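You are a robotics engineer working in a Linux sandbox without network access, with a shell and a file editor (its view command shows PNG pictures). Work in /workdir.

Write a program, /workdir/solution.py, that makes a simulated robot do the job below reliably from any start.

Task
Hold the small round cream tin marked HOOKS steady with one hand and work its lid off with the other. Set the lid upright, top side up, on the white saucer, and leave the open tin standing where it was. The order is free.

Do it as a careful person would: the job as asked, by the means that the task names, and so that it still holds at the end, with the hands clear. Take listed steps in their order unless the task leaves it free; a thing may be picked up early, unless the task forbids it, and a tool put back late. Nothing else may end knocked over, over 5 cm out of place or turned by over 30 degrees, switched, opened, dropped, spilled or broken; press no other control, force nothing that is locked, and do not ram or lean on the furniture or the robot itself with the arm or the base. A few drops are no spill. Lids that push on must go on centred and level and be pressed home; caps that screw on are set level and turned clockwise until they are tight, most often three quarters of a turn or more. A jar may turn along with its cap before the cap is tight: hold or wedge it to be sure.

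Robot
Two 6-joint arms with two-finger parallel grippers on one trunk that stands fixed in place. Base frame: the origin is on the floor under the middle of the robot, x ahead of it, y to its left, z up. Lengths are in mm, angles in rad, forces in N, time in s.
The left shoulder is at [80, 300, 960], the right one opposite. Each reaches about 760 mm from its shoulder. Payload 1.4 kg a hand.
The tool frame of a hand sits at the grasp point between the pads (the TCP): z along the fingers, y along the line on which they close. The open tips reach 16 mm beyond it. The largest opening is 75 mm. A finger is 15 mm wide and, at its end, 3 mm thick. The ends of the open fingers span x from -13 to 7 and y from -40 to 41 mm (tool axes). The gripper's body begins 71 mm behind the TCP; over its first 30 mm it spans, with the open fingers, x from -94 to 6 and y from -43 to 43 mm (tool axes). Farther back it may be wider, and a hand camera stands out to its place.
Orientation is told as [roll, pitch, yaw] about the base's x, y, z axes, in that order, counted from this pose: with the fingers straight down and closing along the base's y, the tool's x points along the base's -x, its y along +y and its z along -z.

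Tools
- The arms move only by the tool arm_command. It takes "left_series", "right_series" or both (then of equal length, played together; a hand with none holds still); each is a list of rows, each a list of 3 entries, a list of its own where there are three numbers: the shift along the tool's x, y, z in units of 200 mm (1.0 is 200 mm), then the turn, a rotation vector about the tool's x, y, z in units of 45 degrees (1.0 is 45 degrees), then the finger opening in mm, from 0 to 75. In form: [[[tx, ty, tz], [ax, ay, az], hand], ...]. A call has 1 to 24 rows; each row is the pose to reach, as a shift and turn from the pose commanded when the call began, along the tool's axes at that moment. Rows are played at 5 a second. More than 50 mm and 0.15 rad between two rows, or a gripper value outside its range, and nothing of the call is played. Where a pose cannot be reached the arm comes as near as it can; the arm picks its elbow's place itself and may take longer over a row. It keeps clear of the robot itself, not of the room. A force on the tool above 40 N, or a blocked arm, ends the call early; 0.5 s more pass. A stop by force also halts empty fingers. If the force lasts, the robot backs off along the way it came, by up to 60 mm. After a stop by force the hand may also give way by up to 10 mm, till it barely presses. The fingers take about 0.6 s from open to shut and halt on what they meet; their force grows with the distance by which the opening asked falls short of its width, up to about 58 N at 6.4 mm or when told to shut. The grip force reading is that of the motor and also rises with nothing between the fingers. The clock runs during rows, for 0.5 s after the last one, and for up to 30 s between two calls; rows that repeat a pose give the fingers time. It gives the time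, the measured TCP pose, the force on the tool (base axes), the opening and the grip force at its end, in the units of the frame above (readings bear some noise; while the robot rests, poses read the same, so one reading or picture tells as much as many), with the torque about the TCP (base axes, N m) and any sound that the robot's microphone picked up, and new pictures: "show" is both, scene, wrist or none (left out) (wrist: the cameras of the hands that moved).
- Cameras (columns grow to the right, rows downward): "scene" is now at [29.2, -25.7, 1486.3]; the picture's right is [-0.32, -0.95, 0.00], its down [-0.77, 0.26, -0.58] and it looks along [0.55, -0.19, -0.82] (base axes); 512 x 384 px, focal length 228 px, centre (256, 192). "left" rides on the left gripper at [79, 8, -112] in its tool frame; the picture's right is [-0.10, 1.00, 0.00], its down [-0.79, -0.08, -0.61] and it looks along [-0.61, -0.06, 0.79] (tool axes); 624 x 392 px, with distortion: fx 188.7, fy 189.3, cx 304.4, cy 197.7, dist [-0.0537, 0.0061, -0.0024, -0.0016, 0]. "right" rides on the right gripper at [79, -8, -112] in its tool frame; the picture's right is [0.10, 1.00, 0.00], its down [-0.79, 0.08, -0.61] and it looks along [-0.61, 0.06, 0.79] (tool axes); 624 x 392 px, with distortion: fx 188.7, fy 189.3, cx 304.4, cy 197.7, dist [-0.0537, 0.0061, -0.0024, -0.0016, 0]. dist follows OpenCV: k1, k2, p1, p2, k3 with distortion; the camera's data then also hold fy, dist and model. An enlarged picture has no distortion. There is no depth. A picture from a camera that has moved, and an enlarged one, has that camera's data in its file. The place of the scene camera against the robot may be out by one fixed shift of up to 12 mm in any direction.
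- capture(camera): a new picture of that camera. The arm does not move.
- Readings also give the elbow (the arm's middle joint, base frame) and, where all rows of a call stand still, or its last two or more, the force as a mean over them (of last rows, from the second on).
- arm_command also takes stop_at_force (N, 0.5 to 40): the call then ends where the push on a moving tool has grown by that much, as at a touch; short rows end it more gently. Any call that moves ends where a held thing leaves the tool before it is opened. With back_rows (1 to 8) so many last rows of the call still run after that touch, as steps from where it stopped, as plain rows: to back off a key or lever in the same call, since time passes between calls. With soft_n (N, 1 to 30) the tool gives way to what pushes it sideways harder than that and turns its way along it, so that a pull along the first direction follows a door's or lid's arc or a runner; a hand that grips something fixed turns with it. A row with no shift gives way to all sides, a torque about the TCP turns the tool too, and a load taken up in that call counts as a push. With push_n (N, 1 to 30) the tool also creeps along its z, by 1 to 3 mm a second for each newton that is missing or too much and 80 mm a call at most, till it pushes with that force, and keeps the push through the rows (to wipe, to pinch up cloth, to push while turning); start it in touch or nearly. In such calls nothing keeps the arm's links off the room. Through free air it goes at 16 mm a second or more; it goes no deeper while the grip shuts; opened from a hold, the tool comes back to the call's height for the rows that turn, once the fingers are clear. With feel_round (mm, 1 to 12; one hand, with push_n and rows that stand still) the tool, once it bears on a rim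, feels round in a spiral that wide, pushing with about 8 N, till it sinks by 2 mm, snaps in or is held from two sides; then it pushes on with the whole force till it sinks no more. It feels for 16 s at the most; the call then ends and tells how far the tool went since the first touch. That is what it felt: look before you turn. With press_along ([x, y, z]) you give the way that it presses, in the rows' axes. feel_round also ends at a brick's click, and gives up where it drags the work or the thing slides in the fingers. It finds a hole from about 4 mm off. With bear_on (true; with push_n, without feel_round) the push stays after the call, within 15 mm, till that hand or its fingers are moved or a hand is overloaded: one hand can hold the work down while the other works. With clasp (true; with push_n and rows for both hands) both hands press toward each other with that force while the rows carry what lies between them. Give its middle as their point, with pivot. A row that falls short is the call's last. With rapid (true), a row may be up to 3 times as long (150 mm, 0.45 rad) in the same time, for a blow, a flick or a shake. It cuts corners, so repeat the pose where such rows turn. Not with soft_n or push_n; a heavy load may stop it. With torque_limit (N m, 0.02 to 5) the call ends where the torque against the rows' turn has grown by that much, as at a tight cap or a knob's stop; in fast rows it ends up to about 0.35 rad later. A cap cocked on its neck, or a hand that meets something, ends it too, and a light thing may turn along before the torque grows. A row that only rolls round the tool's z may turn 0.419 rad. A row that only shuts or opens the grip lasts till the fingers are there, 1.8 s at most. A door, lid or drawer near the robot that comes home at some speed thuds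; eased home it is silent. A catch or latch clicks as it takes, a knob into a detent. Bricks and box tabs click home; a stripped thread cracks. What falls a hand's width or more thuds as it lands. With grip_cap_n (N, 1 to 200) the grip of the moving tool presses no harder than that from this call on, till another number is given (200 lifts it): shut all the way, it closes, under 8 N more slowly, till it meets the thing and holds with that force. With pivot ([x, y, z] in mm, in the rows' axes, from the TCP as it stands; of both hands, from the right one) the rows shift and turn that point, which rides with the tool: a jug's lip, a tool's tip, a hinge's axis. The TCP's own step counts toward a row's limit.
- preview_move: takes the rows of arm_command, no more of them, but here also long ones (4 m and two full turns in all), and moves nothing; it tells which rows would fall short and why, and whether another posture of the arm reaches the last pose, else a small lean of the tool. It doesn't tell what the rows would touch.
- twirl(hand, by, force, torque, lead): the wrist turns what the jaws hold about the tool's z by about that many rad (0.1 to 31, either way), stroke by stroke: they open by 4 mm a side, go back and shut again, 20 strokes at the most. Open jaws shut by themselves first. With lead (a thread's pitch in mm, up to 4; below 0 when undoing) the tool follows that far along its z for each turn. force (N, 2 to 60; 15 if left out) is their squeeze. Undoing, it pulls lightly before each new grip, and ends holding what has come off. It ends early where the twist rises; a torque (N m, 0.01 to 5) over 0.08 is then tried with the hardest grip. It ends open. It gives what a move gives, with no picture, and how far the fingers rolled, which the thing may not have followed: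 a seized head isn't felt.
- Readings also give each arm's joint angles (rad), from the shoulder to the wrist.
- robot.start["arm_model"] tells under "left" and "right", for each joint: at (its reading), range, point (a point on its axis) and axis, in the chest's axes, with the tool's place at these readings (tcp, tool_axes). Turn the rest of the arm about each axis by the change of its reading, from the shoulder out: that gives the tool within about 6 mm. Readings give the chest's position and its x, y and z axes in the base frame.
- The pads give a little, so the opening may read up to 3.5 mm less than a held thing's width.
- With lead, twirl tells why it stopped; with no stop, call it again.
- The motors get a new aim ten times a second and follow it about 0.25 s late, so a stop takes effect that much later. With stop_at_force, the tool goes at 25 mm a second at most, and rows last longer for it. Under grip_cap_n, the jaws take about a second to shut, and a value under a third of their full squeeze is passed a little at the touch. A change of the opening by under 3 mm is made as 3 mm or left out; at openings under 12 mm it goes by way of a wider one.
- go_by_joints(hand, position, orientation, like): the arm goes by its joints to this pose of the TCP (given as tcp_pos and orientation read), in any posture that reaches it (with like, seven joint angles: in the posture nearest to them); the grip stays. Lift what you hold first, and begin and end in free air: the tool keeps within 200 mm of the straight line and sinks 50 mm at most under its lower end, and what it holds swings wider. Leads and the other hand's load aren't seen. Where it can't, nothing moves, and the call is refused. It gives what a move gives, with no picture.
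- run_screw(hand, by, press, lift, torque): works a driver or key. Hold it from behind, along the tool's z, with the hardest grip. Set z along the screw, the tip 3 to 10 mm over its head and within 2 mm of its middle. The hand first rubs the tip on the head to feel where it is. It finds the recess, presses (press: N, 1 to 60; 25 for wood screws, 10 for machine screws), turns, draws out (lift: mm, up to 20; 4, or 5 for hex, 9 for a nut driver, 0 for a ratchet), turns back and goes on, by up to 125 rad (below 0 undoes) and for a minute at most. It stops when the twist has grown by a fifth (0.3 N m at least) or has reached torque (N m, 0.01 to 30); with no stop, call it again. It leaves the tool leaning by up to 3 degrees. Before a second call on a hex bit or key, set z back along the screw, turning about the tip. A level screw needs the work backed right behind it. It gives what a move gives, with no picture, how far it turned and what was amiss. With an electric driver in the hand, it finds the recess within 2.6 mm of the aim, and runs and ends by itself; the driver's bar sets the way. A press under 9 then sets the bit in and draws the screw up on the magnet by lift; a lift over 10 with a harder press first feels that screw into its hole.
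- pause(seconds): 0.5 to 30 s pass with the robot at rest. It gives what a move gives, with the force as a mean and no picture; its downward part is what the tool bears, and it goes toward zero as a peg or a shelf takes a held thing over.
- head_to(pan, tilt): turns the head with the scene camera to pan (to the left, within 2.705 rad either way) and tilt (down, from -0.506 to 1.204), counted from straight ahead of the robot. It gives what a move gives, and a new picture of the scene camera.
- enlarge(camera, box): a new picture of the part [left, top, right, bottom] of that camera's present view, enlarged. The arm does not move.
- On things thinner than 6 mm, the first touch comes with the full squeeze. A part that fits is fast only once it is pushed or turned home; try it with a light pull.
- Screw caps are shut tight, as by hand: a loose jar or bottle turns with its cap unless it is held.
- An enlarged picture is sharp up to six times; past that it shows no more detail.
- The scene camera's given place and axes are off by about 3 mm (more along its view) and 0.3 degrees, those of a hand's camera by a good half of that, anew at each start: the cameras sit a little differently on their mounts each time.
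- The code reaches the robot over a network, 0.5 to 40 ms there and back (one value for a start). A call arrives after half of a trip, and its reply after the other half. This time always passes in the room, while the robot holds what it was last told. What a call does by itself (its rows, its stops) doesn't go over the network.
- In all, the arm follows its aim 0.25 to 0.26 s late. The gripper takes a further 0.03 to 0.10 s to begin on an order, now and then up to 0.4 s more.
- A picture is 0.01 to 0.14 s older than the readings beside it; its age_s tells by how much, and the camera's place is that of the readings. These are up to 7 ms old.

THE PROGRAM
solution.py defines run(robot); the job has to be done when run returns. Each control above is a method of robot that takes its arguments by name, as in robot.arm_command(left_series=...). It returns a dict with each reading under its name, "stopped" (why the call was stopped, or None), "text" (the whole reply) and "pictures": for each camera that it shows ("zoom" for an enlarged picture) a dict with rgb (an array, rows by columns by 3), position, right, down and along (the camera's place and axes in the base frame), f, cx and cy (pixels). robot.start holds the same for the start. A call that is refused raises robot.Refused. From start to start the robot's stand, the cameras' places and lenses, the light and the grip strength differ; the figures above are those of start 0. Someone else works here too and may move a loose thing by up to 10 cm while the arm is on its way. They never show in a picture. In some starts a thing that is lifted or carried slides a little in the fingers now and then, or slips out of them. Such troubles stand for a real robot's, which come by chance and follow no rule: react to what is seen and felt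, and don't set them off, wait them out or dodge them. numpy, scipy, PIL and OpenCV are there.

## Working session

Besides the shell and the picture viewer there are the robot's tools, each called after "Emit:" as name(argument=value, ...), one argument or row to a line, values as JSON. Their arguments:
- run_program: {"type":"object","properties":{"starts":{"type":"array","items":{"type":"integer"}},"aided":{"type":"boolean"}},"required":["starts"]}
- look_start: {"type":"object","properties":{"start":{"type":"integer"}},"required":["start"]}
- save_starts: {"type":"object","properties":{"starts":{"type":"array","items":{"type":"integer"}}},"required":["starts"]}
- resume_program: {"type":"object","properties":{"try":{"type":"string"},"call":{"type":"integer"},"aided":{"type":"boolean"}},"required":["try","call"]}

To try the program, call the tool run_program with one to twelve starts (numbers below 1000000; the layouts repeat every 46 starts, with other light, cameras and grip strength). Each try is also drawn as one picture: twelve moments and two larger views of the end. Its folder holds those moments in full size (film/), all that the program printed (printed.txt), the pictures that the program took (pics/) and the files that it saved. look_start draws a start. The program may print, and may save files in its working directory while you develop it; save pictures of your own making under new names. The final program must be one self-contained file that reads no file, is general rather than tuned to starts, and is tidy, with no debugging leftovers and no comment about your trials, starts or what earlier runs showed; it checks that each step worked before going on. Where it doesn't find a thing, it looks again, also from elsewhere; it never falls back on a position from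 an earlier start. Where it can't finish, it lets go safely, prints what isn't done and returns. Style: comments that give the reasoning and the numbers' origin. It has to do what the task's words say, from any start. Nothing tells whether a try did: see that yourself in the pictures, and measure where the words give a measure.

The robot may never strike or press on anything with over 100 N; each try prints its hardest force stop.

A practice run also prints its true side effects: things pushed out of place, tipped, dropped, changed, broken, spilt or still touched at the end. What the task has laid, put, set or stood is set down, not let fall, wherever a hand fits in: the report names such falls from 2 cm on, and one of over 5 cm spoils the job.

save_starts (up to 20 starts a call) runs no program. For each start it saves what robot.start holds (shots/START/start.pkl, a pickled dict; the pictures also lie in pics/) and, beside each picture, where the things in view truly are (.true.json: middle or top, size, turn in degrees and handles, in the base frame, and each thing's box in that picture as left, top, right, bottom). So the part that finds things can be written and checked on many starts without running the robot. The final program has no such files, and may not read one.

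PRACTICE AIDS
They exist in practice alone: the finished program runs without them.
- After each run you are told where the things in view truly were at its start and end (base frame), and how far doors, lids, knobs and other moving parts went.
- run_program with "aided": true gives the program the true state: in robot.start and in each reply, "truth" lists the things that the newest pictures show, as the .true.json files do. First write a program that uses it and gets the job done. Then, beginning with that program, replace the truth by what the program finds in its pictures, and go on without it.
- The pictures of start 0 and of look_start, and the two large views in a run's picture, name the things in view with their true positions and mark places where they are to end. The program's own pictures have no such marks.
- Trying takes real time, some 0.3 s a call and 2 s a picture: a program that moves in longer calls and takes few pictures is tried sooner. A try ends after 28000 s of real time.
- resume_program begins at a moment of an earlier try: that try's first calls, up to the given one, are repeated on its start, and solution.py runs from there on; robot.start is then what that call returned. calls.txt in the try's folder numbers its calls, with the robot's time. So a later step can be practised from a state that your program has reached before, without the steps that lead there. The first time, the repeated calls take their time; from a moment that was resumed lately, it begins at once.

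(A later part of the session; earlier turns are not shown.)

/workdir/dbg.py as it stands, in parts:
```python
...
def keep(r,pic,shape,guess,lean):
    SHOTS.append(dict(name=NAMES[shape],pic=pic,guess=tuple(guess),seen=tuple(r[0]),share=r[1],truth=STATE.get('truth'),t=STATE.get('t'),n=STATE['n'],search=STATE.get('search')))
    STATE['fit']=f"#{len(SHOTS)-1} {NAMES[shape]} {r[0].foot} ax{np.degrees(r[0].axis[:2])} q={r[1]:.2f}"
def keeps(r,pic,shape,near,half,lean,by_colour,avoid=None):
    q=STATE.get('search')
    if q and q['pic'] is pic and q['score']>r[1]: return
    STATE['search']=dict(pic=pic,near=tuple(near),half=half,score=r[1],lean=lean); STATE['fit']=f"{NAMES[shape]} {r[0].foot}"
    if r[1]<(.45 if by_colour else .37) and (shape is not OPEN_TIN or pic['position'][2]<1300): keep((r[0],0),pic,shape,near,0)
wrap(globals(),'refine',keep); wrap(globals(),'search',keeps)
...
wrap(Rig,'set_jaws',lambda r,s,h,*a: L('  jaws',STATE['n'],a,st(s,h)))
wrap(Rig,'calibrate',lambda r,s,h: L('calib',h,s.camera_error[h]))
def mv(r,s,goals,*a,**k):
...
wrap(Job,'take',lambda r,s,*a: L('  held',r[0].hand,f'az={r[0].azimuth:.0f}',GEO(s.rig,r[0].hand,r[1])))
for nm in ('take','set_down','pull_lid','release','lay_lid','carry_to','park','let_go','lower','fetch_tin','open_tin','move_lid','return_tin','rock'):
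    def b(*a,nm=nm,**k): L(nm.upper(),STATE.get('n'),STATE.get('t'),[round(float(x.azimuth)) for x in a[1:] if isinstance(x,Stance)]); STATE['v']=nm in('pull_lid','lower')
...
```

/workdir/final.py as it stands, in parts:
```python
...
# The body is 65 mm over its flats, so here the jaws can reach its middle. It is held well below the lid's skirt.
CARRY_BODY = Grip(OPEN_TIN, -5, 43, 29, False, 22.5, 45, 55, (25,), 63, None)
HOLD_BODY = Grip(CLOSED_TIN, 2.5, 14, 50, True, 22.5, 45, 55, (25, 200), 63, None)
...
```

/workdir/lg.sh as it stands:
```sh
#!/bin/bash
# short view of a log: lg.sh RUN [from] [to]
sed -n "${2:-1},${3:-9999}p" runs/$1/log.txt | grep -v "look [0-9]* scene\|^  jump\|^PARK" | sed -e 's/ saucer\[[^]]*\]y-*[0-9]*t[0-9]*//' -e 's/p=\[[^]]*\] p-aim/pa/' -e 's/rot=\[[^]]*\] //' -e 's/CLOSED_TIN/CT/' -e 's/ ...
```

Emit:
run_program(
  starts=[100,101,102,103,104,105,106,107,108,109,110,111],
)

```text
start 100: the program ran to its end; ended at 226 s after 246 calls; force stops 0; side effects: none; picture: runs/071_start100/film.png
truly, at the start (base frame, mm): tin middle [670.0, -50.0, 886.0], turned -90.0 degrees; pink-rimmed saucer middle [630.0, -250.0, 868.0], turned -90.0 degrees; tin lid middle [670.0, -50.0, 908.0], turned -90.0 degrees; marker pen middle [780.0, -360.0, 869.0], turned -82.0 degrees; contents card middle [805.0, -220.0, 860.0], turned -90.0 degrees; rabbit figurine middle [809.0, 421.0, 910.0], turned 160.0 degrees; wrapped bundle middle [830.0, 300.0, 888.0], turned -80.0 degrees
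truly, at the end (base frame, mm): tin middle [672.0, -49.0, 886.0], turned -90.0 degrees; tin lid middle [637.0, -250.0, 875.0], turned -135.0 degrees; pink-rimmed saucer middle [630.0, -250.0, 868.0], turned -90.0 degrees; marker pen middle [780.0, -360.0, 869.0], turned -82.0 degrees; rabbit figurine middle [809.0, 421.0, 910.0], turned 160.0 degrees; teacup middle [811.0, 531.0, 891.0], turned 110.0 degrees; teacup middle [819.0, 629.0, 891.0], turned -70.0 degrees; hardware pouch middle [850.0, -518.0, 865.0]; wrapped bundle middle [830.0, 300.0, 888.0], turned -80.0 degrees; contents card middle [805.0, -220.0, 860.0], turned -90.0 degrees; packing tape roll middle [890.0, -370.0, 884.0], turned -90.0 degrees
truly, parts that move: parcel scale tare key slides from 0 (shut) to 3 (open) mm: -0 at the start, -0 to -0 on the way, -0 at the end; label dial turns from 0 (shut) to 180 (open) degrees: 0 at the start, 0 to 0 on the way, 0 at the end; label printer print key slides from 0 (shut) to 3 (open) mm: -0 at the start, -0 to -0 on the way, -0 at the end; label printer switch turns from 0 (shut) to 50 (open) degrees: -0 at the start, -0 to -0 on the way, -0 at the end
setback: a move ended early (stopped in row 4 (right hand): the held thing left the tool; the commanded pose is now the measured one)
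setback: a move ended early (stopped in row 6 (right hand): the held thing left the tool; the commanded pose is now the measured one)
done

start 101: the program ran to its end; ended at 167 s after 177 calls; force stops 0; side effects: none; picture: runs/071_start101/film.png
truly, at the start (base frame, mm): tin middle [670.0, 0.0, 886.0], turned -90.0 degrees; pink-rimmed saucer middle [630.0, -200.0, 868.0], turned -90.0 degrees; marker pen middle [780.0, -310.0, 869.0], turned -82.0 degrees; tin lid middle [670.0, 0.0, 908.0], turned -90.0 degrees; contents card middle [805.0, -170.0, 860.0], turned -90.0 degrees; wrapped bundle middle [830.0, 350.0, 888.0], turned -80.0 degrees; rabbit figurine middle [809.0, 471.0, 910.0], turned 160.0 degrees
truly, at the end (base frame, mm): tin middle [674.0, 6.0, 886.0], turned -90.0 degrees; tin lid middle [630.0, -204.0, 875.0], turned -130.0 degrees; pink-rimmed saucer middle [630.0, -201.0, 868.0], turned -89.0 degrees; rabbit figurine middle [809.0, 471.0, 910.0], turned 160.0 degrees; teacup middle [811.0, 581.0, 891.0], turned 110.0 degrees; marker pen middle [780.0, -310.0, 869.0], turned -82.0 degrees; wrapped bundle middle [830.0, 350.0, 888.0], turned -80.0 degrees; hardware pouch middle [850.0, -468.0, 865.0]; teacup middle [819.0, 679.0, 891.0], turned -70.0 degrees
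truly, parts that move: parcel scale tare key slides from 0 (shut) to 3 (open) mm: -0 at the start, -0 to -0 on the way, -0 at the end; label dial turns from 0 (shut) to 180 (open) degrees: 0 at the start, 0 to 0 on the way, 0 at the end; label printer print key slides from 0 (shut) to 3 (open) mm: -0 at the start, -0 to -0 on the way, -0 at the end; label printer switch turns from 0 (shut) to 50 (open) degrees: -0 at the start, -0 to -0 on the way, -0 at the end
done

start 102: the program ran to its end; ended at 243 s after 259 calls; force stops 0; side effects: none; picture: runs/071_start102/film.png
truly, at the start (base frame, mm): tin middle [670.0, -100.0, 886.0], turned -90.0 degrees; pink-rimmed saucer middle [630.0, -300.0, 868.0], turned -90.0 degrees; tin lid middle [670.0, -100.0, 908.0], turned -90.0 degrees; marker pen middle [780.0, -410.0, 869.0], turned -82.0 degrees; contents card middle [805.0, -270.0, 860.0], turned -90.0 degrees; rabbit figurine middle [809.0, 371.0, 910.0], turned 160.0 degrees; rubber stamp middle [790.0, -120.0, 898.0], turned -90.0 degrees; wrapped bundle middle [830.0, 250.0, 888.0], turned -80.0 degrees
truly, at the end (base frame, mm): tin middle [675.0, -100.0, 886.0], turned -90.0 degrees; tin lid middle [627.0, -300.0, 874.0], turned -141.0 degrees; pink-rimmed saucer middle [630.0, -300.0, 868.0], turned -90.0 degrees; marker pen middle [780.0, -410.0, 869.0], turned -82.0 degrees; teacup middle [811.0, 481.0, 891.0], turned 110.0 degrees; rabbit figurine middle [809.0, 371.0, 910.0], turned 160.0 degrees; teacup middle [819.0, 579.0, 891.0], turned -70.0 degrees; hardware pouch middle [850.0, -568.0, 865.0]; contents card middle [805.0, -270.0, 860.0], turned -90.0 degrees; wrapped bundle middle [830.0, 250.0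, 888.0], turned -80.0 degrees; packing tape roll middle [890.0, -420.0, 884.0], turned -90.0 degrees
truly, parts that move: parcel scale tare key slides from 0 (shut) to 3 (open) mm: -0 at the start, -0 to -0 on the way, -0 at the end; label dial turns from 0 (shut) to 180 (open) degrees: 0 at the start, 0 to 0 on the way, 0 at the end; label printer print key slides from 0 (shut) to 3 (open) mm: -0 at the start, -0 to -0 on the way, -0 at the end; label printer switch turns from 0 (shut) to 50 (open) degrees: -0 at the start, -0 to -0 on the way, -0 at the end
setback: a move ended early (stopped in row 4 (right hand): the held thing left the tool; the commanded pose is now the measured one)
setback: the load has slipped out of the right hand
done

start 103: the program ran to its end; ended at 161 s after 173 calls; force stops 0; side effects: none; picture: runs/071_start103/film.png
truly, at the start (base frame, mm): tin middle [670.0, -50.0, 886.0], turned -90.0 degrees; pink-rimmed saucer middle [630.0, -250.0, 868.0], turned -90.0 degrees; tin lid middle [670.0, -50.0, 908.0], turned -90.0 degrees; marker pen middle [780.0, -360.0, 869.0], turned -82.0 degrees; contents card middle [805.0, -220.0, 860.0], turned -90.0 degrees; rabbit figurine middle [809.0, 421.0, 910.0], turned 160.0 degrees; wrapped bundle middle [830.0, 300.0, 888.0], turned -80.0 degrees
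truly, at the end (base frame, mm): tin middle [672.0, -49.0, 886.0], turned -91.0 degrees; tin lid middle [626.0, -249.0, 874.0], turned -137.0 degrees; pink-rimmed saucer middle [629.0, -248.0, 868.0], turned -91.0 degrees; rabbit figurine middle [809.0, 421.0, 910.0], turned 160.0 degrees; marker pen middle [780.0, -360.0, 869.0], turned -82.0 degrees; teacup middle [811.0, 531.0, 891.0], turned 110.0 degrees; teacup middle [819.0, 629.0, 891.0], turned -70.0 degrees; hardware pouch middle [850.0, -518.0, 865.0]; wrapped bundle middle [830.0, 300.0, 888.0], turned -80.0 degrees; contents card middle [805.0, -220.0, 860.0], turned -90.0 degrees; packing tape roll middle [890.0, -370.0, 884.0], turned -90.0 degrees
truly, parts that move: parcel scale tare key slides from 0 (shut) to 3 (open) mm: -0 at the start, -0 to -0 on the way, -0 at the end; label dial turns from 0 (shut) to 180 (open) degrees: 0 at the start, 0 to 0 on the way, 0 at the end; label printer print key slides from 0 (shut) to 3 (open) mm: -0 at the start, -0 to -0 on the way, -0 at the end; label printer switch turns from 0 (shut) to 50 (open) degrees: -0 at the start, -0 to -0 on the way, -0 at the end
done

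start 104: the program ran to its end; ended at 164 s after 171 calls; force stops 0; side effects: none; picture: runs/071_start104/film.png
truly, at the start (base frame, mm): tin middle [670.0, 0.0, 886.0], turned -90.0 degrees; pink-rimmed saucer middle [630.0, -200.0, 868.0], turned -90.0 degrees; marker pen middle [780.0, -310.0, 869.0], turned -82.0 degrees; tin lid middle [670.0, 0.0, 908.0], turned -90.0 degrees; contents card middle [805.0, -170.0, 860.0], turned -90.0 degrees; wrapped bundle middle [830.0, 350.0, 888.0], turned -80.0 degrees; rabbit figurine middle [809.0, 471.0, 910.0], turned 160.0 degrees
truly, at the end (base frame, mm): tin middle [673.0, 5.0, 886.0], turned -89.0 degrees; tin lid middle [629.0, -201.0, 874.0], turned -131.0 degrees; pink-rimmed saucer middle [630.0, -201.0, 868.0], turned -89.0 degrees; rabbit figurine middle [809.0, 471.0, 910.0], turned 160.0 degrees; marker pen middle [780.0, -310.0, 869.0], turned -82.0 degrees; teacup middle [811.0, 581.0, 891.0], turned 110.0 degrees; wrapped bundle middle [830.0, 350.0, 888.0], turned -80.0 degrees; hardware pouch middle [850.0, -468.0, 865.0]; teacup middle [819.0, 679.0, 891.0], turned -70.0 degrees
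truly, parts that move: label printer switch turns from 0 (shut) to 50 (open) degrees: -0 at the start, -0 to -0 on the way, -0 at the end; parcel scale tare key slides from 0 (shut) to 3 (open) mm: -0 at the start, -0 to -0 on the way, -0 at the end
done

start 105: the program ran to its end; ended at 171 s after 180 calls; force stops 0; side effects: none; picture: runs/071_start105/film.png
truly, at the start (base frame, mm): tin middle [670.0, -100.0, 886.0], turned -90.0 degrees; pink-rimmed saucer middle [630.0, -300.0, 868.0], turned -90.0 degrees; tin lid middle [670.0, -100.0, 908.0], turned -90.0 degrees; marker pen middle [780.0, -410.0, 869.0], turned -82.0 degrees; contents card middle [805.0, -270.0, 860.0], turned -90.0 degrees; rabbit figurine middle [809.0, 371.0, 910.0], turned 160.0 degrees; rubber stamp middle [790.0, -120.0, 898.0], turned -90.0 degrees; wrapped bundle middle [830.0, 250.0, 888.0], turned -80.0 degrees
truly, at the end (base frame, mm): tin middle [676.0, -99.0, 886.0], turned -91.0 degrees; tin lid middle [629.0, -302.0, 874.0], turned -140.0 degrees; pink-rimmed saucer middle [630.0, -300.0, 868.0], turned -90.0 degrees; marker pen middle [780.0, -410.0, 869.0], turned -82.0 degrees; teacup middle [811.0, 481.0, 891.0], turned 110.0 degrees; rabbit figurine middle [809.0, 371.0, 910.0], turned 160.0 degrees; teacup middle [819.0, 579.0, 891.0], turned -70.0 degrees; hardware pouch middle [850.0, -568.0, 865.0]; contents card middle [805.0, -270.0, 860.0], turned -90.0 degrees; wrapped bundle middle [830.0, 250.0, 888.0], turned -80.0 degrees; packing tape roll middle [890.0, -420.0, 884.0], turned -90.0 degrees
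truly, parts that move: parcel scale tare key slides from 0 (shut) to 3 (open) mm: -0 at the start, -0 to -0 on the way, -0 at the end; label dial turns from 0 (shut) to 180 (open) degrees: 0 at the start, 0 to 0 on the way, 0 at the end; label printer print key slides from 0 (shut) to 3 (open) mm: -0 at the start, -0 to -0 on the way, -0 at the end
done

start 106: the program ran to its end; ended at 195 s after 216 calls; force stops 0; side effects: none; picture: runs/071_start106/film.png
truly, at the start (base frame, mm): tin middle [670.0, -50.0, 886.0], turned -90.0 degrees; pink-rimmed saucer middle [630.0, -250.0, 868.0], turned -90.0 degrees; tin lid middle [670.0, -50.0, 908.0], turned -90.0 degrees; marker pen middle [780.0, -360.0, 869.0], turned -82.0 degrees; contents card middle [805.0, -220.0, 860.0], turned -90.0 degrees; rabbit figurine middle [809.0, 421.0, 910.0], turned 160.0 degrees; wrapped bundle middle [830.0, 300.0, 888.0], turned -80.0 degrees
truly, at the end (base frame, mm): tin middle [675.0, -49.0, 886.0], turned -91.0 degrees; tin lid middle [631.0, -251.0, 874.0], turned -136.0 degrees; pink-rimmed saucer middle [629.0, -250.0, 868.0], turned -90.0 degrees; marker pen middle [780.0, -360.0, 869.0], turned -82.0 degrees; rabbit figurine middle [809.0, 421.0, 910.0], turned 160.0 degrees; teacup middle [811.0, 531.0, 891.0], turned 110.0 degrees; teacup middle [819.0, 629.0, 891.0], turned -70.0 degrees; hardware pouch middle [850.0, -518.0, 865.0]; wrapped bundle middle [830.0, 300.0, 888.0], turned -80.0 degrees; contents card middle [805.0, -220.0, 860.0], turned -90.0 degrees; packing tape roll middle [890.0, -370.0, 884.0], turned -90.0 degrees
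truly, parts that move: parcel scale tare key slides from 0 (shut) to 3 (open) mm: -0 at the start, -0 to -0 on the way, -0 at the end; label dial turns from 0 (shut) to 180 (open) degrees: 0 at the start, 0 to 0 on the way, 0 at the end; label printer print key slides from 0 (shut) to 3 (open) mm: -0 at the start, -0 to -0 on the way, -0 at the end; label printer switch turns from 0 (shut) to 50 (open) degrees: -0 at the start, -0 to -0 on the way, -0 at the end
setback: a move ended early (stopped in row 6 (right hand): the held thing left the tool; the commanded pose is now the measured one)
done

start 107: the program ran to its end; ended at 160 s after 172 calls; force stops 0; side effects: none; picture: runs/071_start107/film.png
truly, at the start (base frame, mm): tin middle [670.0, 0.0, 886.0], turned -90.0 degrees; pink-rimmed saucer middle [630.0, -200.0, 868.0], turned -90.0 degrees; marker pen middle [780.0, -310.0, 869.0], turned -82.0 degrees; tin lid middle [670.0, 0.0, 908.0], turned -90.0 degrees; contents card middle [805.0, -170.0, 860.0], turned -90.0 degrees; wrapped bundle middle [830.0, 350.0, 888.0], turned -80.0 degrees; rabbit figurine middle [809.0, 471.0, 910.0], turned 160.0 degrees
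truly, at the end (base frame, mm): tin middle [671.0, 5.0, 886.0], turned -89.0 degrees; tin lid middle [627.0, -199.0, 874.0], turned -128.0 degrees; pink-rimmed saucer middle [629.0, -200.0, 868.0], turned -90.0 degrees; rabbit figurine middle [809.0, 471.0, 910.0], turned 160.0 degrees; teacup middle [811.0, 581.0, 891.0], turned 110.0 degrees; marker pen middle [780.0, -310.0, 869.0], turned -82.0 degrees; wrapped bundle middle [830.0, 350.0, 888.0], turned -80.0 degrees; hardware pouch middle [850.0, -468.0, 865.0]; teacup middle [819.0, 679.0, 891.0], turned -70.0 degrees
truly, parts that move: parcel scale tare key slides from 0 (shut) to 3 (open) mm: -0 at the start, -0 to -0 on the way, -0 at the end; label dial turns from 0 (shut) to 180 (open) degrees: 0 at the start, 0 to 0 on the way, 0 at the end; label printer print key slides from 0 (shut) to 3 (open) mm: -0 at the start, -0 to -0 on the way, -0 at the end; label printer switch turns from 0 (shut) to 50 (open) degrees: -0 at the start, -0 to -0 on the way, -0 at the end
done

start 108: the program ran to its end; ended at 212 s after 228 calls; force stops 0; side effects: none; picture: runs/071_start108/film.png
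truly, at the start (base frame, mm): tin middle [670.0, -100.0, 886.0], turned -90.0 degrees; pink-rimmed saucer middle [630.0, -300.0, 868.0], turned -90.0 degrees; tin lid middle [670.0, -100.0, 908.0], turned -90.0 degrees; marker pen middle [780.0, -410.0, 869.0], turned -82.0 degrees; contents card middle [805.0, -270.0, 860.0], turned -90.0 degrees; rabbit figurine middle [809.0, 371.0, 910.0], turned 160.0 degrees; rubber stamp middle [790.0, -120.0, 898.0], turned -90.0 degrees; wrapped bundle middle [830.0, 250.0, 888.0], turned -80.0 degrees
truly, at the end (base frame, mm): tin middle [674.0, -98.0, 886.0], turned -91.0 degrees; tin lid middle [630.0, -301.0, 874.0], turned -146.0 degrees; pink-rimmed saucer middle [630.0, -300.0, 868.0], turned -91.0 degrees; marker pen middle [780.0, -410.0, 869.0], turned -82.0 degrees; teacup middle [811.0, 481.0, 891.0], turned 110.0 degrees; rabbit figurine middle [809.0, 371.0, 910.0], turned 160.0 degrees; teacup middle [819.0, 579.0, 891.0], turned -70.0 degrees; contents card middle [805.0, -270.0, 860.0], turned -90.0 degrees; hardware pouch middle [850.0, -568.0, 865.0]; wrapped bundle middle [830.0, 250.0, 888.0], turned -80.0 degrees; packing tape roll middle [890.0, -420.0, 884.0], turned -90.0 degrees
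truly, parts that move: parcel scale tare key slides from 0 (shut) to 3 (open) mm: -0 at the start, -0 to -0 on the way, -0 at the end; label dial turns from 0 (shut) to 180 (open) degrees: 0 at the start, 0 to 0 on the way, 0 at the end; label printer print key slides from 0 (shut) to 3 (open) mm: -0 at the start, -0 to -0 on the way, -0 at the end; label printer switch turns from 0 (shut) to 50 (open) degrees: -0 at the start, -0 to -0 on the way, -0 at the end
done

start 109: the program ran to its end; ended at 163 s after 178 calls; force stops 0; side effects: none; picture: runs/071_start109/film.png
truly, at the start (base frame, mm): tin middle [670.0, -50.0, 886.0], turned -90.0 degrees; pink-rimmed saucer middle [630.0, -250.0, 868.0], turned -90.0 degrees; tin lid middle [670.0, -50.0, 908.0], turned -90.0 degrees; marker pen middle [780.0, -360.0, 869.0], turned -82.0 degrees; contents card middle [805.0, -220.0, 860.0], turned -90.0 degrees; rabbit figurine middle [809.0, 421.0, 910.0], turned 160.0 degrees; wrapped bundle middle [830.0, 300.0, 888.0], turned -80.0 degrees
truly, at the end (base frame, mm): tin middle [675.0, -49.0, 886.0], turned -89.0 degrees; tin lid middle [629.0, -255.0, 875.0], turned -133.0 degrees; pink-rimmed saucer middle [630.0, -250.0, 868.0], turned -90.0 degrees; rabbit figurine middle [809.0, 421.0, 910.0], turned 160.0 degrees; marker pen middle [780.0, -360.0, 869.0], turned -82.0 degrees; teacup middle [811.0, 531.0, 891.0], turned 110.0 degrees; teacup middle [819.0, 629.0, 891.0], turned -70.0 degrees; hardware pouch middle [850.0, -518.0, 865.0]; wrapped bundle middle [830.0, 300.0, 888.0], turned -80.0 degrees; contents card middle [805.0, -220.0, 860.0], turned -90.0 degrees; packing tape roll middle [890.0, -370.0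, 884.0], turned -90.0 degrees
truly, parts that move: parcel scale tare key slides from 0 (shut) to 3 (open) mm: -0 at the start, -0 to -0 on the way, -0 at the end; label dial turns from 0 (shut) to 180 (open) degrees: 0 at the start, 0 to 0 on the way, 0 at the end; label printer print key slides from 0 (shut) to 3 (open) mm: -0 at the start, -0 to -0 on the way, -0 at the end; label printer switch turns from 0 (shut) to 50 (open) degrees: -0 at the start, -0 to -0 on the way, -0 at the end
done

start 110: the program ran to its end; ended at 206 s after 222 calls; force stops 0; side effects: none; picture: runs/071_start110/film.png
truly, at the start (base frame, mm): tin middle [670.0, 0.0, 886.0], turned -90.0 degrees; pink-rimmed saucer middle [630.0, -200.0, 868.0], turned -90.0 degrees; marker pen middle [780.0, -310.0, 869.0], turned -82.0 degrees; tin lid middle [670.0, 0.0, 908.0], turned -90.0 degrees; contents card middle [805.0, -170.0, 860.0], turned -90.0 degrees; wrapped bundle middle [830.0, 350.0, 888.0], turned -80.0 degrees; rabbit figurine middle [809.0, 471.0, 910.0], turned 160.0 degrees
truly, at the end (base frame, mm): tin middle [674.0, 5.0, 886.0], turned -90.0 degrees; tin lid middle [635.0, -203.0, 875.0], turned -129.0 degrees; pink-rimmed saucer middle [630.0, -200.0, 868.0], turned -90.0 degrees; rabbit figurine middle [809.0, 471.0, 910.0], turned 160.0 degrees; marker pen middle [780.0, -310.0, 869.0], turned -82.0 degrees; teacup middle [811.0, 581.0, 891.0], turned 110.0 degrees; wrapped bundle middle [830.0, 350.0, 888.0], turned -80.0 degrees; hardware pouch middle [850.0, -468.0, 865.0]; teacup middle [819.0, 679.0, 891.0], turned -70.0 degrees
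truly, parts that move: label dial turns from 0 (shut) to 180 (open) degrees: 0 at the start, 0 to 0 on the way, 0 at the end; label printer print key slides from 0 (shut) to 3 (open) mm: -0 at the start, -0 to -0 on the way, -0 at the end; label printer switch turns from 0 (shut) to 50 (open) degrees: -0 at the start, -0 to -0 on the way, -0 at the end; parcel scale tare key slides from 0 (shut) to 3 (open) mm: -0 at the start, -0 to -0 on the way, -0 at the end
setback: a move ended early (stopped in row 5 (right hand): the held thing left the tool; the commanded pose is now the measured one)
done

start 111: the program ran to its end; ended at 229 s after 256 calls; force stops 0; side effects: none; picture: runs/071_start111/film.png
truly, at the start (base frame, mm): tin middle [670.0, -100.0, 886.0], turned -90.0 degrees; pink-rimmed saucer middle [630.0, -300.0, 868.0], turned -90.0 degrees; tin lid middle [670.0, -100.0, 908.0], turned -90.0 degrees; marker pen middle [780.0, -410.0, 869.0], turned -82.0 degrees; contents card middle [805.0, -270.0, 860.0], turned -90.0 degrees; rabbit figurine middle [809.0, 371.0, 910.0], turned 160.0 degrees; rubber stamp middle [790.0, -120.0, 898.0], turned -90.0 degrees; wrapped bundle middle [830.0, 250.0, 888.0], turned -80.0 degrees
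truly, at the end (base frame, mm): tin middle [673.0, -98.0, 886.0], turned -90.0 degrees; tin lid middle [625.0, -304.0, 875.0], turned -142.0 degrees; pink-rimmed saucer middle [630.0, -300.0, 868.0], turned -89.0 degrees; marker pen middle [780.0, -410.0, 869.0], turned -82.0 degrees; teacup middle [811.0, 481.0, 891.0], turned 110.0 degrees; rabbit figurine middle [809.0, 371.0, 910.0], turned 160.0 degrees; teacup middle [819.0, 579.0, 891.0], turned -70.0 degrees; hardware pouch middle [850.0, -568.0, 865.0]; contents card middle [805.0, -270.0, 860.0], turned -90.0 degrees; wrapped bundle middle [830.0, 250.0, 888.0], turned -80.0 degrees; packing tape roll middle [890.0, -420.0, 884.0], turned -90.0 degrees
truly, parts that move: parcel scale tare key slides from 0 (shut) to 3 (open) mm: -0 at the start, -0 to -0 on the way, -0 at the end; label dial turns from 0 (shut) to 180 (open) degrees: 0 at the start, 0 to 0 on the way, 0 at the end; label printer print key slides from 0 (shut) to 3 (open) mm: -0 at the start, -0 to -0 on the way, -0 at the end; label printer switch turns from 0 (shut) to 50 (open) degrees: -0 at the start, -0 to -0 on the way, -0 at the end
setback: a move ended early (stopped in row 6 (right hand): the held thing left the tool; the commanded pose is now the measured one)
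setback: a move ended early (stopped in row 12 (right hand): the held thing left the tool; the commanded pose is now the measured one)
done
```

```bash
cd /workdir && ls runs/071_start100 runs/071_start100/film; head -c 600 runs/071_start100/calls.txt; echo; grep -c . runs/071_start100/calls.txt; grep -n "left the tool" runs/071_start1*/calls.txt | cut -c1-200 | head -12; cat slips.py
```

```text
runs/071_start100:
calls.txt
film
film.png
pics
printed.txt
solution.py

runs/071_start100/film:
00_0s.png
01_13s.png
02_34s.png
03_49s.png
04_68s.png
05_85s.png
06_110s.png
07_125s.png
08_149s.png
09_174s.png
10_206s.png
11_226s.png
1 1.2 s go_by_joints
2 2.7 s pause
3 2.7 s enlarge
4 4.0 s go_by_joints
5 5.5 s pause
6 5.5 s enlarge
7 6.7 s head_to
8 6.8 s enlarge
9 7.1 s enlarge
10 7.2 s enlarge
11 7.8 s enlarge
12 9.1 s go_by_joints
13 10.6 s pause
14 10.7 s enlarge
15 13.0 s arm_command
16 13.1 s enlarge
17 14.7 s arm_command
18 15.4 s arm_command
19 15.4 s enlarge
20 16.4 s arm_command
21 17.1 s arm_command
22 17.1 s enlarge
23 18.2 s arm_command
24 18.9 s arm_command
25 19.6 s arm_command
26 19.7 s enlarge
27 21.8 s arm_command
28 23.6 s arm_command
29 23.6 s enlarge
30 24.8 s arm_command
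31 25.6 s arm_command
32 26.
246
import sys,re,glob
for d in sorted(glob.glob('runs/0*')):
    run=int(d[5:8])
    if run<int(sys.argv[1]) or run>int(sys.argv[2]): continue
    try: L=[l for l in open(d+'/log.txt').read().split('\n') if "None ['stops so far" not in l]
    except: continue
    top='';sub='';w='';n=0
    for i,l in enumerate(L):
        if re.match('FETCH|OPEN_TIN|MOVE_LID|RETURN',l): top=l.split()[0]; n=0
        if l.startswith('CARRY_TO'): n+=1
        if re.match('[A-Z]',l): sub=l.split()[0]
        m=re.findall(r' w=([\d.]+) g=([\d.]+)',l)
        if m: w=m[-1]
        if 'held thing left' in l and '!!' in l or 'has slipped' in l and 'carry_to' in l:
            nxt=[x for x in L[i:i+80] if ' scene ' in x and 'in lid' in x]
            t=re.findall(r'\| (.*) saucer',nxt[0])[0] if nxt and 'saucer' in nxt[0] else ''
            print(d[5:],top,sub,n,re.findall(r'row \d+',l)[:1],w,re.sub(' +',' ',t))
```

View /workdir/runs/071_start102/film.png

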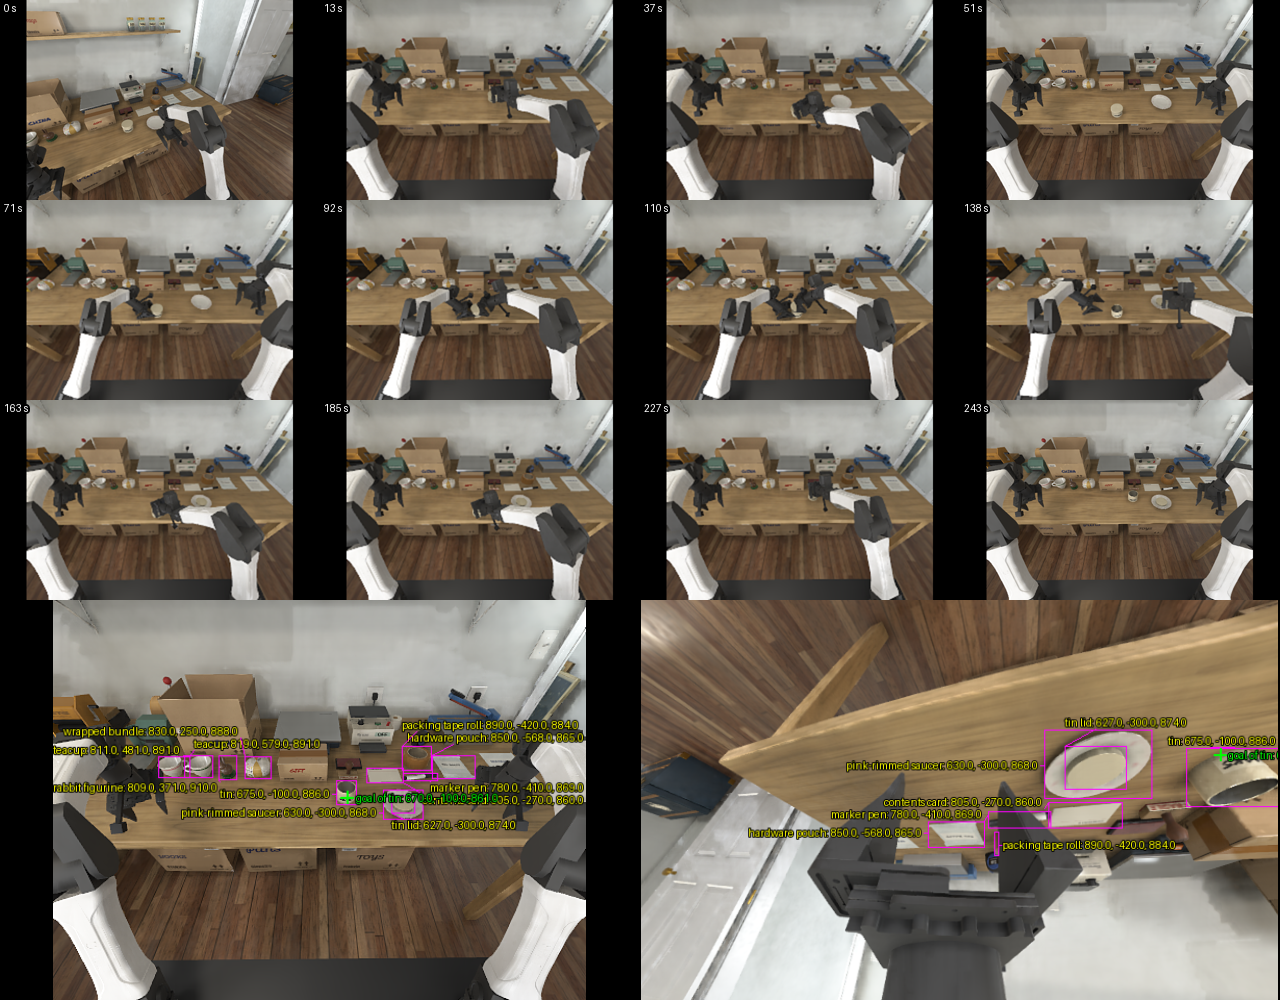

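```bash
cd /workdir && ls runs/071_start101/pics | tail -8; cat > ends.py <<'EOF'
import sys,glob
from PIL import Image,ImageDraw
ds=sorted(glob.glob(f'runs/{sys.argv[1]}_start*'))
W,H=240,180
m=Image.new('RGB',(W*6,H*((len(ds)+5)//6)))
for i,d in enumerate(ds):
    f=sorted(glob.glob(d+'/pics/*.png')+glob.glob(d+'/pics/*.jpg'),key=lambda s:int(s.split('/')[-1].split('_')[0]))[-1]
    im=Image.open(f).convert('RGB').resize((W,H)); ImageDraw.Draw(im).text((4,4),d.split('_')[-1],fill='yellow')
    m.paste(im,(i%6*W,i//6*H))
m.save('pics/ends.png')
EOF
python3 ends.py 071
for s in 100 102 106 110 111 108 101; do echo -n "$s: "; awk '$4=="head_to"{printf "%s ", $2}' runs/071_start$s/calls.txt; echo; done
```

```text
198_zoom.json
198_zoom.png
199_zoom.json
199_zoom.png
200_zoom.json
200_zoom.png
201_zoom.json
201_zoom.png
100: 6.7 48.7 125.3 155.9 185.5 224.6 
102: 7.0 51.5 145.0 174.9 204.1 241.8 
106: 6.5 49.6 130.6 159.2 194.3 
110: 6.6 50.3 138.4 168.3 205.2 
111: 6.7 52.0 129.8 161.6 192.9 228.1 
108: 6.7 49.8 169.8 210.8 
101: 6.8 50.3 127.7 166.3 
```

View /workdir/pics/ends.png

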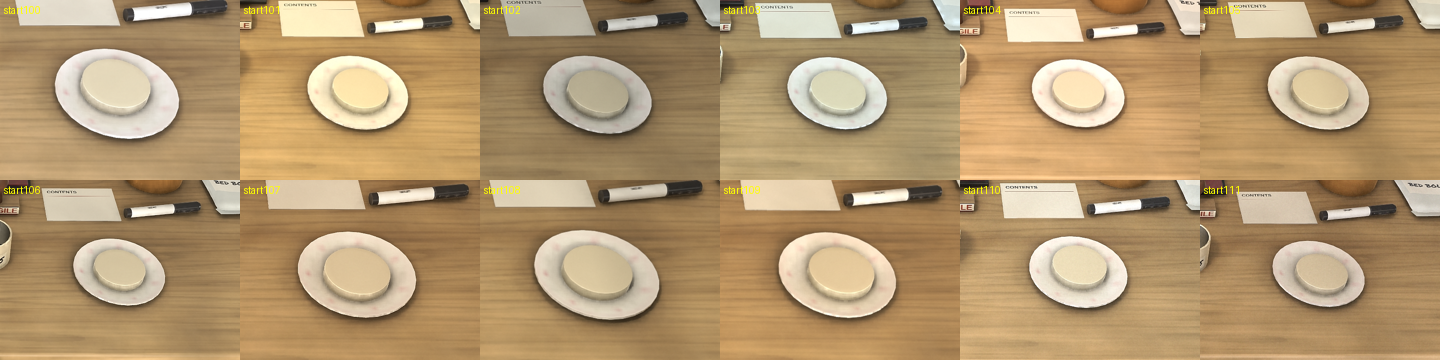

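```bash
cd /workdir && python3 slips.py 30 69 | cut -c1-170 | tail -30; ./lg.sh 070_start60 | grep -n "RETURN_TIN" | head -3; n=$(./lg.sh 070_start60 | grep -n "RETURN_TIN" | head -1 | cut -d: -f1); W=210 ./lg.sh 070_start60 | sed -n "$((n+8)),$((n+30))p"
```

```text
034_start40 MOVE_LID TAKE 0 ['row 2'] ('69.2', '11.6') 
035_start46 OPEN_TIN PULL_LID 0 ['row 1'] ('69.1', '27.0') 
035_start46 OPEN_TIN PULL_LID 0 ['row 2'] ('69.0', '25.6') 
035_start46 OPEN_TIN PULL_LID 0 ['row 1'] ('69.0', '25.5') 
035_start46 OPEN_TIN PULL_LID 0 ['row 1'] ('69.1', '26.2') 
035_start46 OPEN_TIN CARRY_TO 1 ['row 6'] ('72.5', '55.8') 
035_start47 OPEN_TIN CARRY_TO 1 ['row 5'] ('69.6', '30.9') tin[535. 15. 886.]y-72t0
035_start48 RETURN_TIN CARRY_TO 2 ['row 12'] ('65.0', '21.6') tin[638. -37. 886.]y-86t0 in lid[ 627. -250. 874.]y-134t0
037_start46   0 ['row 2']  
039_start46   0 ['row 2']  
040_start46   0 ['row 2']  
050_start10 MOVE_LID TAKE 0 ['row 3'] ('73.0', '5.0') tin[537. 17. 886.]y-71t0
050_start10 MOVE_LID TAKE 0 ['row 3'] ('70.2', '9.9') tin[537. 17. 886.]y-71t0
050_start4 MOVE_LID TAKE 0 ['row 2'] ('71.4', '12.9') tin[674. -98. 886.]y-90t0
050_start4 MOVE_LID TAKE 0 ['row 3'] ('73.3', '7.4') tin[674. -98. 886.]y-90t0
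050_start4 MOVE_LID CARRY_TO 2 ['row 1'] ('73.3', '21.1') tin[674. -98. 886.]y-90t0
050_start4 MOVE_LID CARRY_TO 2 ['row 4'] ('71.4', '20.2') tin[674. -98. 886.]y-90t0
050_start7 MOVE_LID CARRY_TO 2 ['row 4'] ('72.4', '25.0') tin[535. 12. 886.]y-73t0
051_start13 OPEN_TIN LOWER 1 ['row 1'] ('73.0', '51.2') 
052_start16 OPEN_TIN CARRY_TO 2 ['row 10'] ('71.9', '21.1') tin[542. 52. 886.]y-70t0
052_start16 OPEN_TIN RELEASE 2 ['row 1'] ('71.9', '21.1') tin[542. 52. 886.]y-70t0
052_start6 OPEN_TIN CARRY_TO 2 ['row 8'] ('71.3', '24.5') 
053_start59 RETURN_TIN CARRY_TO 1 [] ('65.8', '0.2') tin[534. 11. 886.]y-75t0 in lid[ 628. -303. 875.]y-141t0
053_start59 RETURN_TIN CARRY_TO 2 ['row 9'] ('64.7', '20.5') tin[581. -30. 886.]y-84t0 in lid[ 628. -303. 875.]y-141t0
053_start59 RETURN_TIN CARRY_TO 2 ['row 8'] ('65.0', '21.0') tin[611. -59. 886.]y-89t0 in lid[ 628. -303. 875.]y-141t0
053_start60 OPEN_TIN PULL_LID 0 ['row 10'] ('69.3', '46.1') tin[536. 19. 886.]y-71t0 in lid[ 464. 470. 1002.]y-164t11
053_start60 MOVE_LID TAKE 0 ['row 6'] ('74.9', '0.0') tin[525. 30. 886.]y-91t0 in lid[ 464. 470. 1004.]y-164t13
053_start60 MOVE_LID TAKE 0 ['row 3'] ('74.6', '0.0') tin[525. 30. 886.]y-91t0 in lid[ 464. 470. 1004.]y-164t13
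053_start60 MOVE_LID CARRY_TO 1 ['row 1'] ('69.3', '22.6') tin[525. 30. 886.]y-91t0 in lid[ 464. 470. 1004.]y-164t13
066_start32   0 ['row 2']  
103:RETURN_TIN 146 137.8 []
130:RETURN_TIN 179 167.8 []
157:RETURN_TIN 212 197.2 []
 look 158 right #33 OPEN_TIN [536.4 20.7 856. ] ax[0.2 1.4] q=0.73 sc=0.50 s=1.1 side=1.4 h=43.1 th=28.9 roll=-0.1 w=74.9 | tin[533. 21. 886.]y-71t0 in lid[ 634. -253. 875.]y-137t0
 look 162 right #34 OPEN_TIN [535.7 21.9 856.6] ax[0.3 1.4] q=0.69 sc=0.55 s=-5.0 side=-0.7 h=41.8 th=29.0 roll=0.1 w=74.9 | tin[533. 21. 886.]y-71t0 in lid[ 634. -253. 875.]y-137t0
 CLOSE az=40.6 n=7 s=-5.0 side=-0.7 h=41.8 th=29.0 roll=0.1 w=74.9
 jaws 163 (55, 25) r pa=[ 2.3 -1.2 6.4] F=[0.1 0.3 1.3] w=64.7 g=24.0
 SQ right OPEN_TIN 64.7 64.7
 look 164 right #35 OPEN_TIN [534.8 22.8 856.3] ax[0.3 1.2] q=0.63 sc=0.51 s=-4.9 side=0.5 h=40.8 th=29.2 roll=0.1 w=64.7 | tin[532. 23. 886.]y-72t0 in lid[ 634. -253. 875.]y-137t0
 held right az=41 s=-4.9 side=0.5 h=40.8 th=29.2 roll=0.1 w=64.7
CARRY_TO 164 154.3 [41]
 go 166 156.9 n=2 err=[1.4 1.4 3.4] [ 0.4 -0.5 0.1] r pa=[ -3.9 -3.9 -16.8] F=[ 0.8 -0.4 -2.1] w=64.7 g=23.2
CARRY_TO 166 156.9 [21]
 !! 167 158.6 stopped in row 5 (right hand): the held thing left the tool; the commanded pose is now the measured one ['stopped in row 5 (right hand): the held thing left the tool; the commanded pose is now the
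 xx move a move ended early (stopped in row 5 (right hand): the held thing left the tool; the commanded pose is now the measured one)
 xx go a move ended early (stopped in row 5 (right hand): the held thing left the tool; the commanded pose is now the measured one)
 xx carry_to a move ended early (stopped in row 5 (right hand): the held thing left the tool; the commanded pose is now the measured one)
 xx return_tin a move ended early (stopped in row 5 (right hand): the held thing left the tool; the commanded pose is now the measured one)
LET_GO 167 158.6 []
RELEASE 167 158.6 []
 jaws 169 (75.0,) r pa=[ 0. 0. -0.1] F=[ 0.6 -0.7 0.1] w=74.9 g=0.2
 inverted False 0.99 tin[543. 21. 886.]y-72t0 in lid[ 634. -253. 875.]y-137t0
RETURN_TIN 179 167.8 []
TAKE 179 167.8 [33]
 look 182 right #39 OPEN_TIN [547.8 16.1 855.1] ax[-0.9 1.2] q=0.92 sc=0.77 s=68.8 side=1.6 h=107.3 th=36.5 roll=1.5 w=74.9 | tin[543. 21. 886.]y-72t0 in lid[ 634. -253. 875.]y-137t0
 go 184 175.0 n=2 err=[-0. -1.4 0.1] [-0. 0.2 0.3] r pa=[1.5 0.1 5.8] F=[ 0.6 -0.2 2.7] w=74.9 g=0.0
```

```bash
cd /workdir && sed -e "s/seen=tuple(r\[0\]),share=r\[1\]/seen=tuple(r),share=0/" -e "s/{r\[0\].foot} ax{np.degrees(r\[0\].axis\[:2\])} q={r\[1\]:.2f}/{r.foot} ax{np.degrees(r.axis[:2])}/" -e "s/keep((r\[0\],0),pic/keep(r[0],pic/" -e "s/s.camera_error/s.mount_error/" -e "s/'release',/'withdraw',/" dbg.py > dbg2.py && grep -n "def keep" -A2 dbg2.py | cut -c1-200 | head -4
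sed -e "s/CARRY_BODY = Grip(OPEN_TIN, -5, 43, 29, False, 22.5, 45, 55, (25,), 63, None)/CARRY_BODY = Grip(OPEN_TIN, -5, 43, 29, False, 22.5, 45, 55, (25, 200), 63, None)/" final.py > t.py && diff t.py final.py; cat t.py dbg2.py > solution.py
```

```text
34:def keep(r,pic,shape,guess,lean):
35-    SHOTS.append(dict(name=NAMES[shape],pic=pic,guess=tuple(guess),seen=tuple(r),share=0,truth=STATE.get('truth'),t=STATE.get('t'),n=STATE['n'],search=STATE.get('search')))
36-    STATE['fit']=f"#{len(SHOTS)-1} {NAMES[shape]} {r.foot} ax{np.degrees(r.axis[:2])}"
37:def keeps(r,pic,shape,near,half,lean,by_colour,avoid=None):
85c85
< CARRY_BODY = Grip(OPEN_TIN, -5, 43, 29, False, 22.5, 45, 55, (25, 200), 63, None)
---
> CARRY_BODY = Grip(OPEN_TIN, -5, 43, 29, False, 22.5, 45, 55, (25,), 63, None)
```

Emit:
run_program(
  starts=[100,102,111,108],
  aided=true,
)

```text
start 100: the program ran to its end; ended at 168 s after 175 calls; force stops 0; side effects: none; picture: runs/072_start100/film.png
truly, at the start (base frame, mm): tin middle [670.0, -50.0, 886.0], turned -90.0 degrees; pink-rimmed saucer middle [630.0, -250.0, 868.0], turned -90.0 degrees; tin lid middle [670.0, -50.0, 908.0], turned -90.0 degrees; marker pen middle [780.0, -360.0, 869.0], turned -82.0 degrees; contents card middle [805.0, -220.0, 860.0], turned -90.0 degrees; rabbit figurine middle [809.0, 421.0, 910.0], turned 160.0 degrees; wrapped bundle middle [830.0, 300.0, 888.0], turned -80.0 degrees
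truly, at the end (base frame, mm): tin middle [673.0, -47.0, 886.0], turned -91.0 degrees; tin lid middle [635.0, -250.0, 875.0], turned -136.0 degrees; pink-rimmed saucer middle [630.0, -250.0, 868.0], turned -90.0 degrees; marker pen middle [780.0, -360.0, 869.0], turned -82.0 degrees; rabbit figurine middle [809.0, 421.0, 910.0], turned 160.0 degrees; teacup middle [811.0, 531.0, 891.0], turned 110.0 degrees; teacup middle [819.0, 629.0, 891.0], turned -70.0 degrees; hardware pouch middle [850.0, -518.0, 865.0]; wrapped bundle middle [830.0, 300.0, 888.0], turned -80.0 degrees; contents card middle [805.0, -220.0, 860.0], turned -90.0 degrees; packing tape roll middle [890.0, -370.0, 884.0], turned -90.0 degrees
truly, parts that move: parcel scale tare key slides from 0 (shut) to 3 (open) mm: -0 at the start, -0 to -0 on the way, -0 at the end; label dial turns from 0 (shut) to 180 (open) degrees: 0 at the start, 0 to 0 on the way, 0 at the end; label printer print key slides from 0 (shut) to 3 (open) mm: -0 at the start, -0 to -0 on the way, -0 at the end; label printer switch turns from 0 (shut) to 50 (open) degrees: -0 at the start, -0 to -0 on the way, -0 at the end
pull 5 71.7 46.4
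done

start 102: the program ran to its end; ended at 212 s after 220 calls; force stops 0; side effects: none; picture: runs/072_start102/film.png
truly, at the start (base frame, mm): tin middle [670.0, -100.0, 886.0], turned -90.0 degrees; pink-rimmed saucer middle [630.0, -300.0, 868.0], turned -90.0 degrees; tin lid middle [670.0, -100.0, 908.0], turned -90.0 degrees; marker pen middle [780.0, -410.0, 869.0], turned -82.0 degrees; contents card middle [805.0, -270.0, 860.0], turned -90.0 degrees; rabbit figurine middle [809.0, 371.0, 910.0], turned 160.0 degrees; rubber stamp middle [790.0, -120.0, 898.0], turned -90.0 degrees; wrapped bundle middle [830.0, 250.0, 888.0], turned -80.0 degrees
truly, at the end (base frame, mm): tin middle [674.0, -98.0, 886.0], turned -90.0 degrees; tin lid middle [627.0, -300.0, 874.0], turned -141.0 degrees; pink-rimmed saucer middle [629.0, -301.0, 868.0], turned -89.0 degrees; marker pen middle [780.0, -410.0, 869.0], turned -82.0 degrees; teacup middle [811.0, 481.0, 891.0], turned 110.0 degrees; rabbit figurine middle [809.0, 371.0, 910.0], turned 160.0 degrees; teacup middle [819.0, 579.0, 891.0], turned -70.0 degrees; hardware pouch middle [850.0, -568.0, 865.0]; contents card middle [805.0, -270.0, 860.0], turned -90.0 degrees; wrapped bundle middle [830.0, 250.0, 888.0], turned -80.0 degrees; packing tape roll middle [890.0, -420.0, 884.0], turned -90.0 degrees
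truly, parts that move: parcel scale tare key slides from 0 (shut) to 3 (open) mm: -0 at the start, -0 to -0 on the way, -0 at the end; label dial turns from 0 (shut) to 180 (open) degrees: 0 at the start, 0 to 0 on the way, 0 at the end; label printer print key slides from 0 (shut) to 3 (open) mm: -0 at the start, -0 to -0 on the way, -0 at the end; label printer switch turns from 0 (shut) to 50 (open) degrees: -0 at the start, -0 to -0 on the way, -0 at the end
regrip right CLOSED_TIN 73.4 3
pull 5 72.0 47.4
setback: the load has slipped out of the right hand
done

start 111: the program ran to its end; ended at 200 s after 215 calls; force stops 0; side effects: none; picture: runs/072_start111/film.png
truly, at the start (base frame, mm): tin middle [670.0, -100.0, 886.0], turned -90.0 degrees; pink-rimmed saucer middle [630.0, -300.0, 868.0], turned -90.0 degrees; tin lid middle [670.0, -100.0, 908.0], turned -90.0 degrees; marker pen middle [780.0, -410.0, 869.0], turned -82.0 degrees; contents card middle [805.0, -270.0, 860.0], turned -90.0 degrees; rabbit figurine middle [809.0, 371.0, 910.0], turned 160.0 degrees; rubber stamp middle [790.0, -120.0, 898.0], turned -90.0 degrees; wrapped bundle middle [830.0, 250.0, 888.0], turned -80.0 degrees
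truly, at the end (base frame, mm): tin middle [674.0, -97.0, 886.0], turned -90.0 degrees; tin lid middle [629.0, -304.0, 875.0], turned -144.0 degrees; pink-rimmed saucer middle [630.0, -300.0, 868.0], turned -90.0 degrees; marker pen middle [780.0, -410.0, 869.0], turned -82.0 degrees; teacup middle [811.0, 481.0, 891.0], turned 110.0 degrees; rabbit figurine middle [809.0, 371.0, 910.0], turned 160.0 degrees; teacup middle [819.0, 579.0, 891.0], turned -70.0 degrees; hardware pouch middle [850.0, -568.0, 865.0]; contents card middle [805.0, -270.0, 860.0], turned -90.0 degrees; wrapped bundle middle [830.0, 250.0, 888.0], turned -80.0 degrees; packing tape roll middle [890.0, -420.0, 884.0], turned -90.0 degrees
truly, parts that move: parcel scale tare key slides from 0 (shut) to 3 (open) mm: -0 at the start, -0 to -0 on the way, -0 at the end; label dial turns from 0 (shut) to 180 (open) degrees: 0 at the start, 0 to 0 on the way, 0 at the end; label printer print key slides from 0 (shut) to 3 (open) mm: -0 at the start, -0 to -0 on the way, -0 at the end; label printer switch turns from 0 (shut) to 50 (open) degrees: -0 at the start, -0 to -0 on the way, -0 at the end
pull 6 71.6 44.3
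setback: the load has slipped out of the right hand
done

start 108: the program ran to its end; ended at 172 s after 181 calls; force stops 0; side effects: none; picture: runs/072_start108/film.png
truly, at the start (base frame, mm): tin middle [670.0, -100.0, 886.0], turned -90.0 degrees; pink-rimmed saucer middle [630.0, -300.0, 868.0], turned -90.0 degrees; tin lid middle [670.0, -100.0, 908.0], turned -90.0 degrees; marker pen middle [780.0, -410.0, 869.0], turned -82.0 degrees; contents card middle [805.0, -270.0, 860.0], turned -90.0 degrees; rabbit figurine middle [809.0, 371.0, 910.0], turned 160.0 degrees; rubber stamp middle [790.0, -120.0, 898.0], turned -90.0 degrees; wrapped bundle middle [830.0, 250.0, 888.0], turned -80.0 degrees
truly, at the end (base frame, mm): tin middle [676.0, -99.0, 886.0], turned -89.0 degrees; tin lid middle [631.0, -300.0, 874.0], turned -144.0 degrees; pink-rimmed saucer middle [630.0, -300.0, 868.0], turned -90.0 degrees; marker pen middle [780.0, -410.0, 869.0], turned -82.0 degrees; teacup middle [811.0, 481.0, 891.0], turned 110.0 degrees; rabbit figurine middle [809.0, 371.0, 910.0], turned 160.0 degrees; teacup middle [819.0, 579.0, 891.0], turned -70.0 degrees; contents card middle [805.0, -270.0, 860.0], turned -90.0 degrees; hardware pouch middle [850.0, -568.0, 865.0]; wrapped bundle middle [830.0, 250.0, 888.0], turned -80.0 degrees; packing tape roll middle [890.0, -420.0, 884.0], turned -90.0 degrees
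truly, parts that move: parcel scale tare key slides from 0 (shut) to 3 (open) mm: -0 at the start, -0 to -0 on the way, -0 at the end; label dial turns from 0 (shut) to 180 (open) degrees: 0 at the start, 0 to 0 on the way, 0 at the end; label printer print key slides from 0 (shut) to 3 (open) mm: -0 at the start, -0 to -0 on the way, -0 at the end; label printer switch turns from 0 (shut) to 50 (open) degrees: -0 at the start, -0 to -0 on the way, -0 at the end
pull 6 72.3 52.0
done
```

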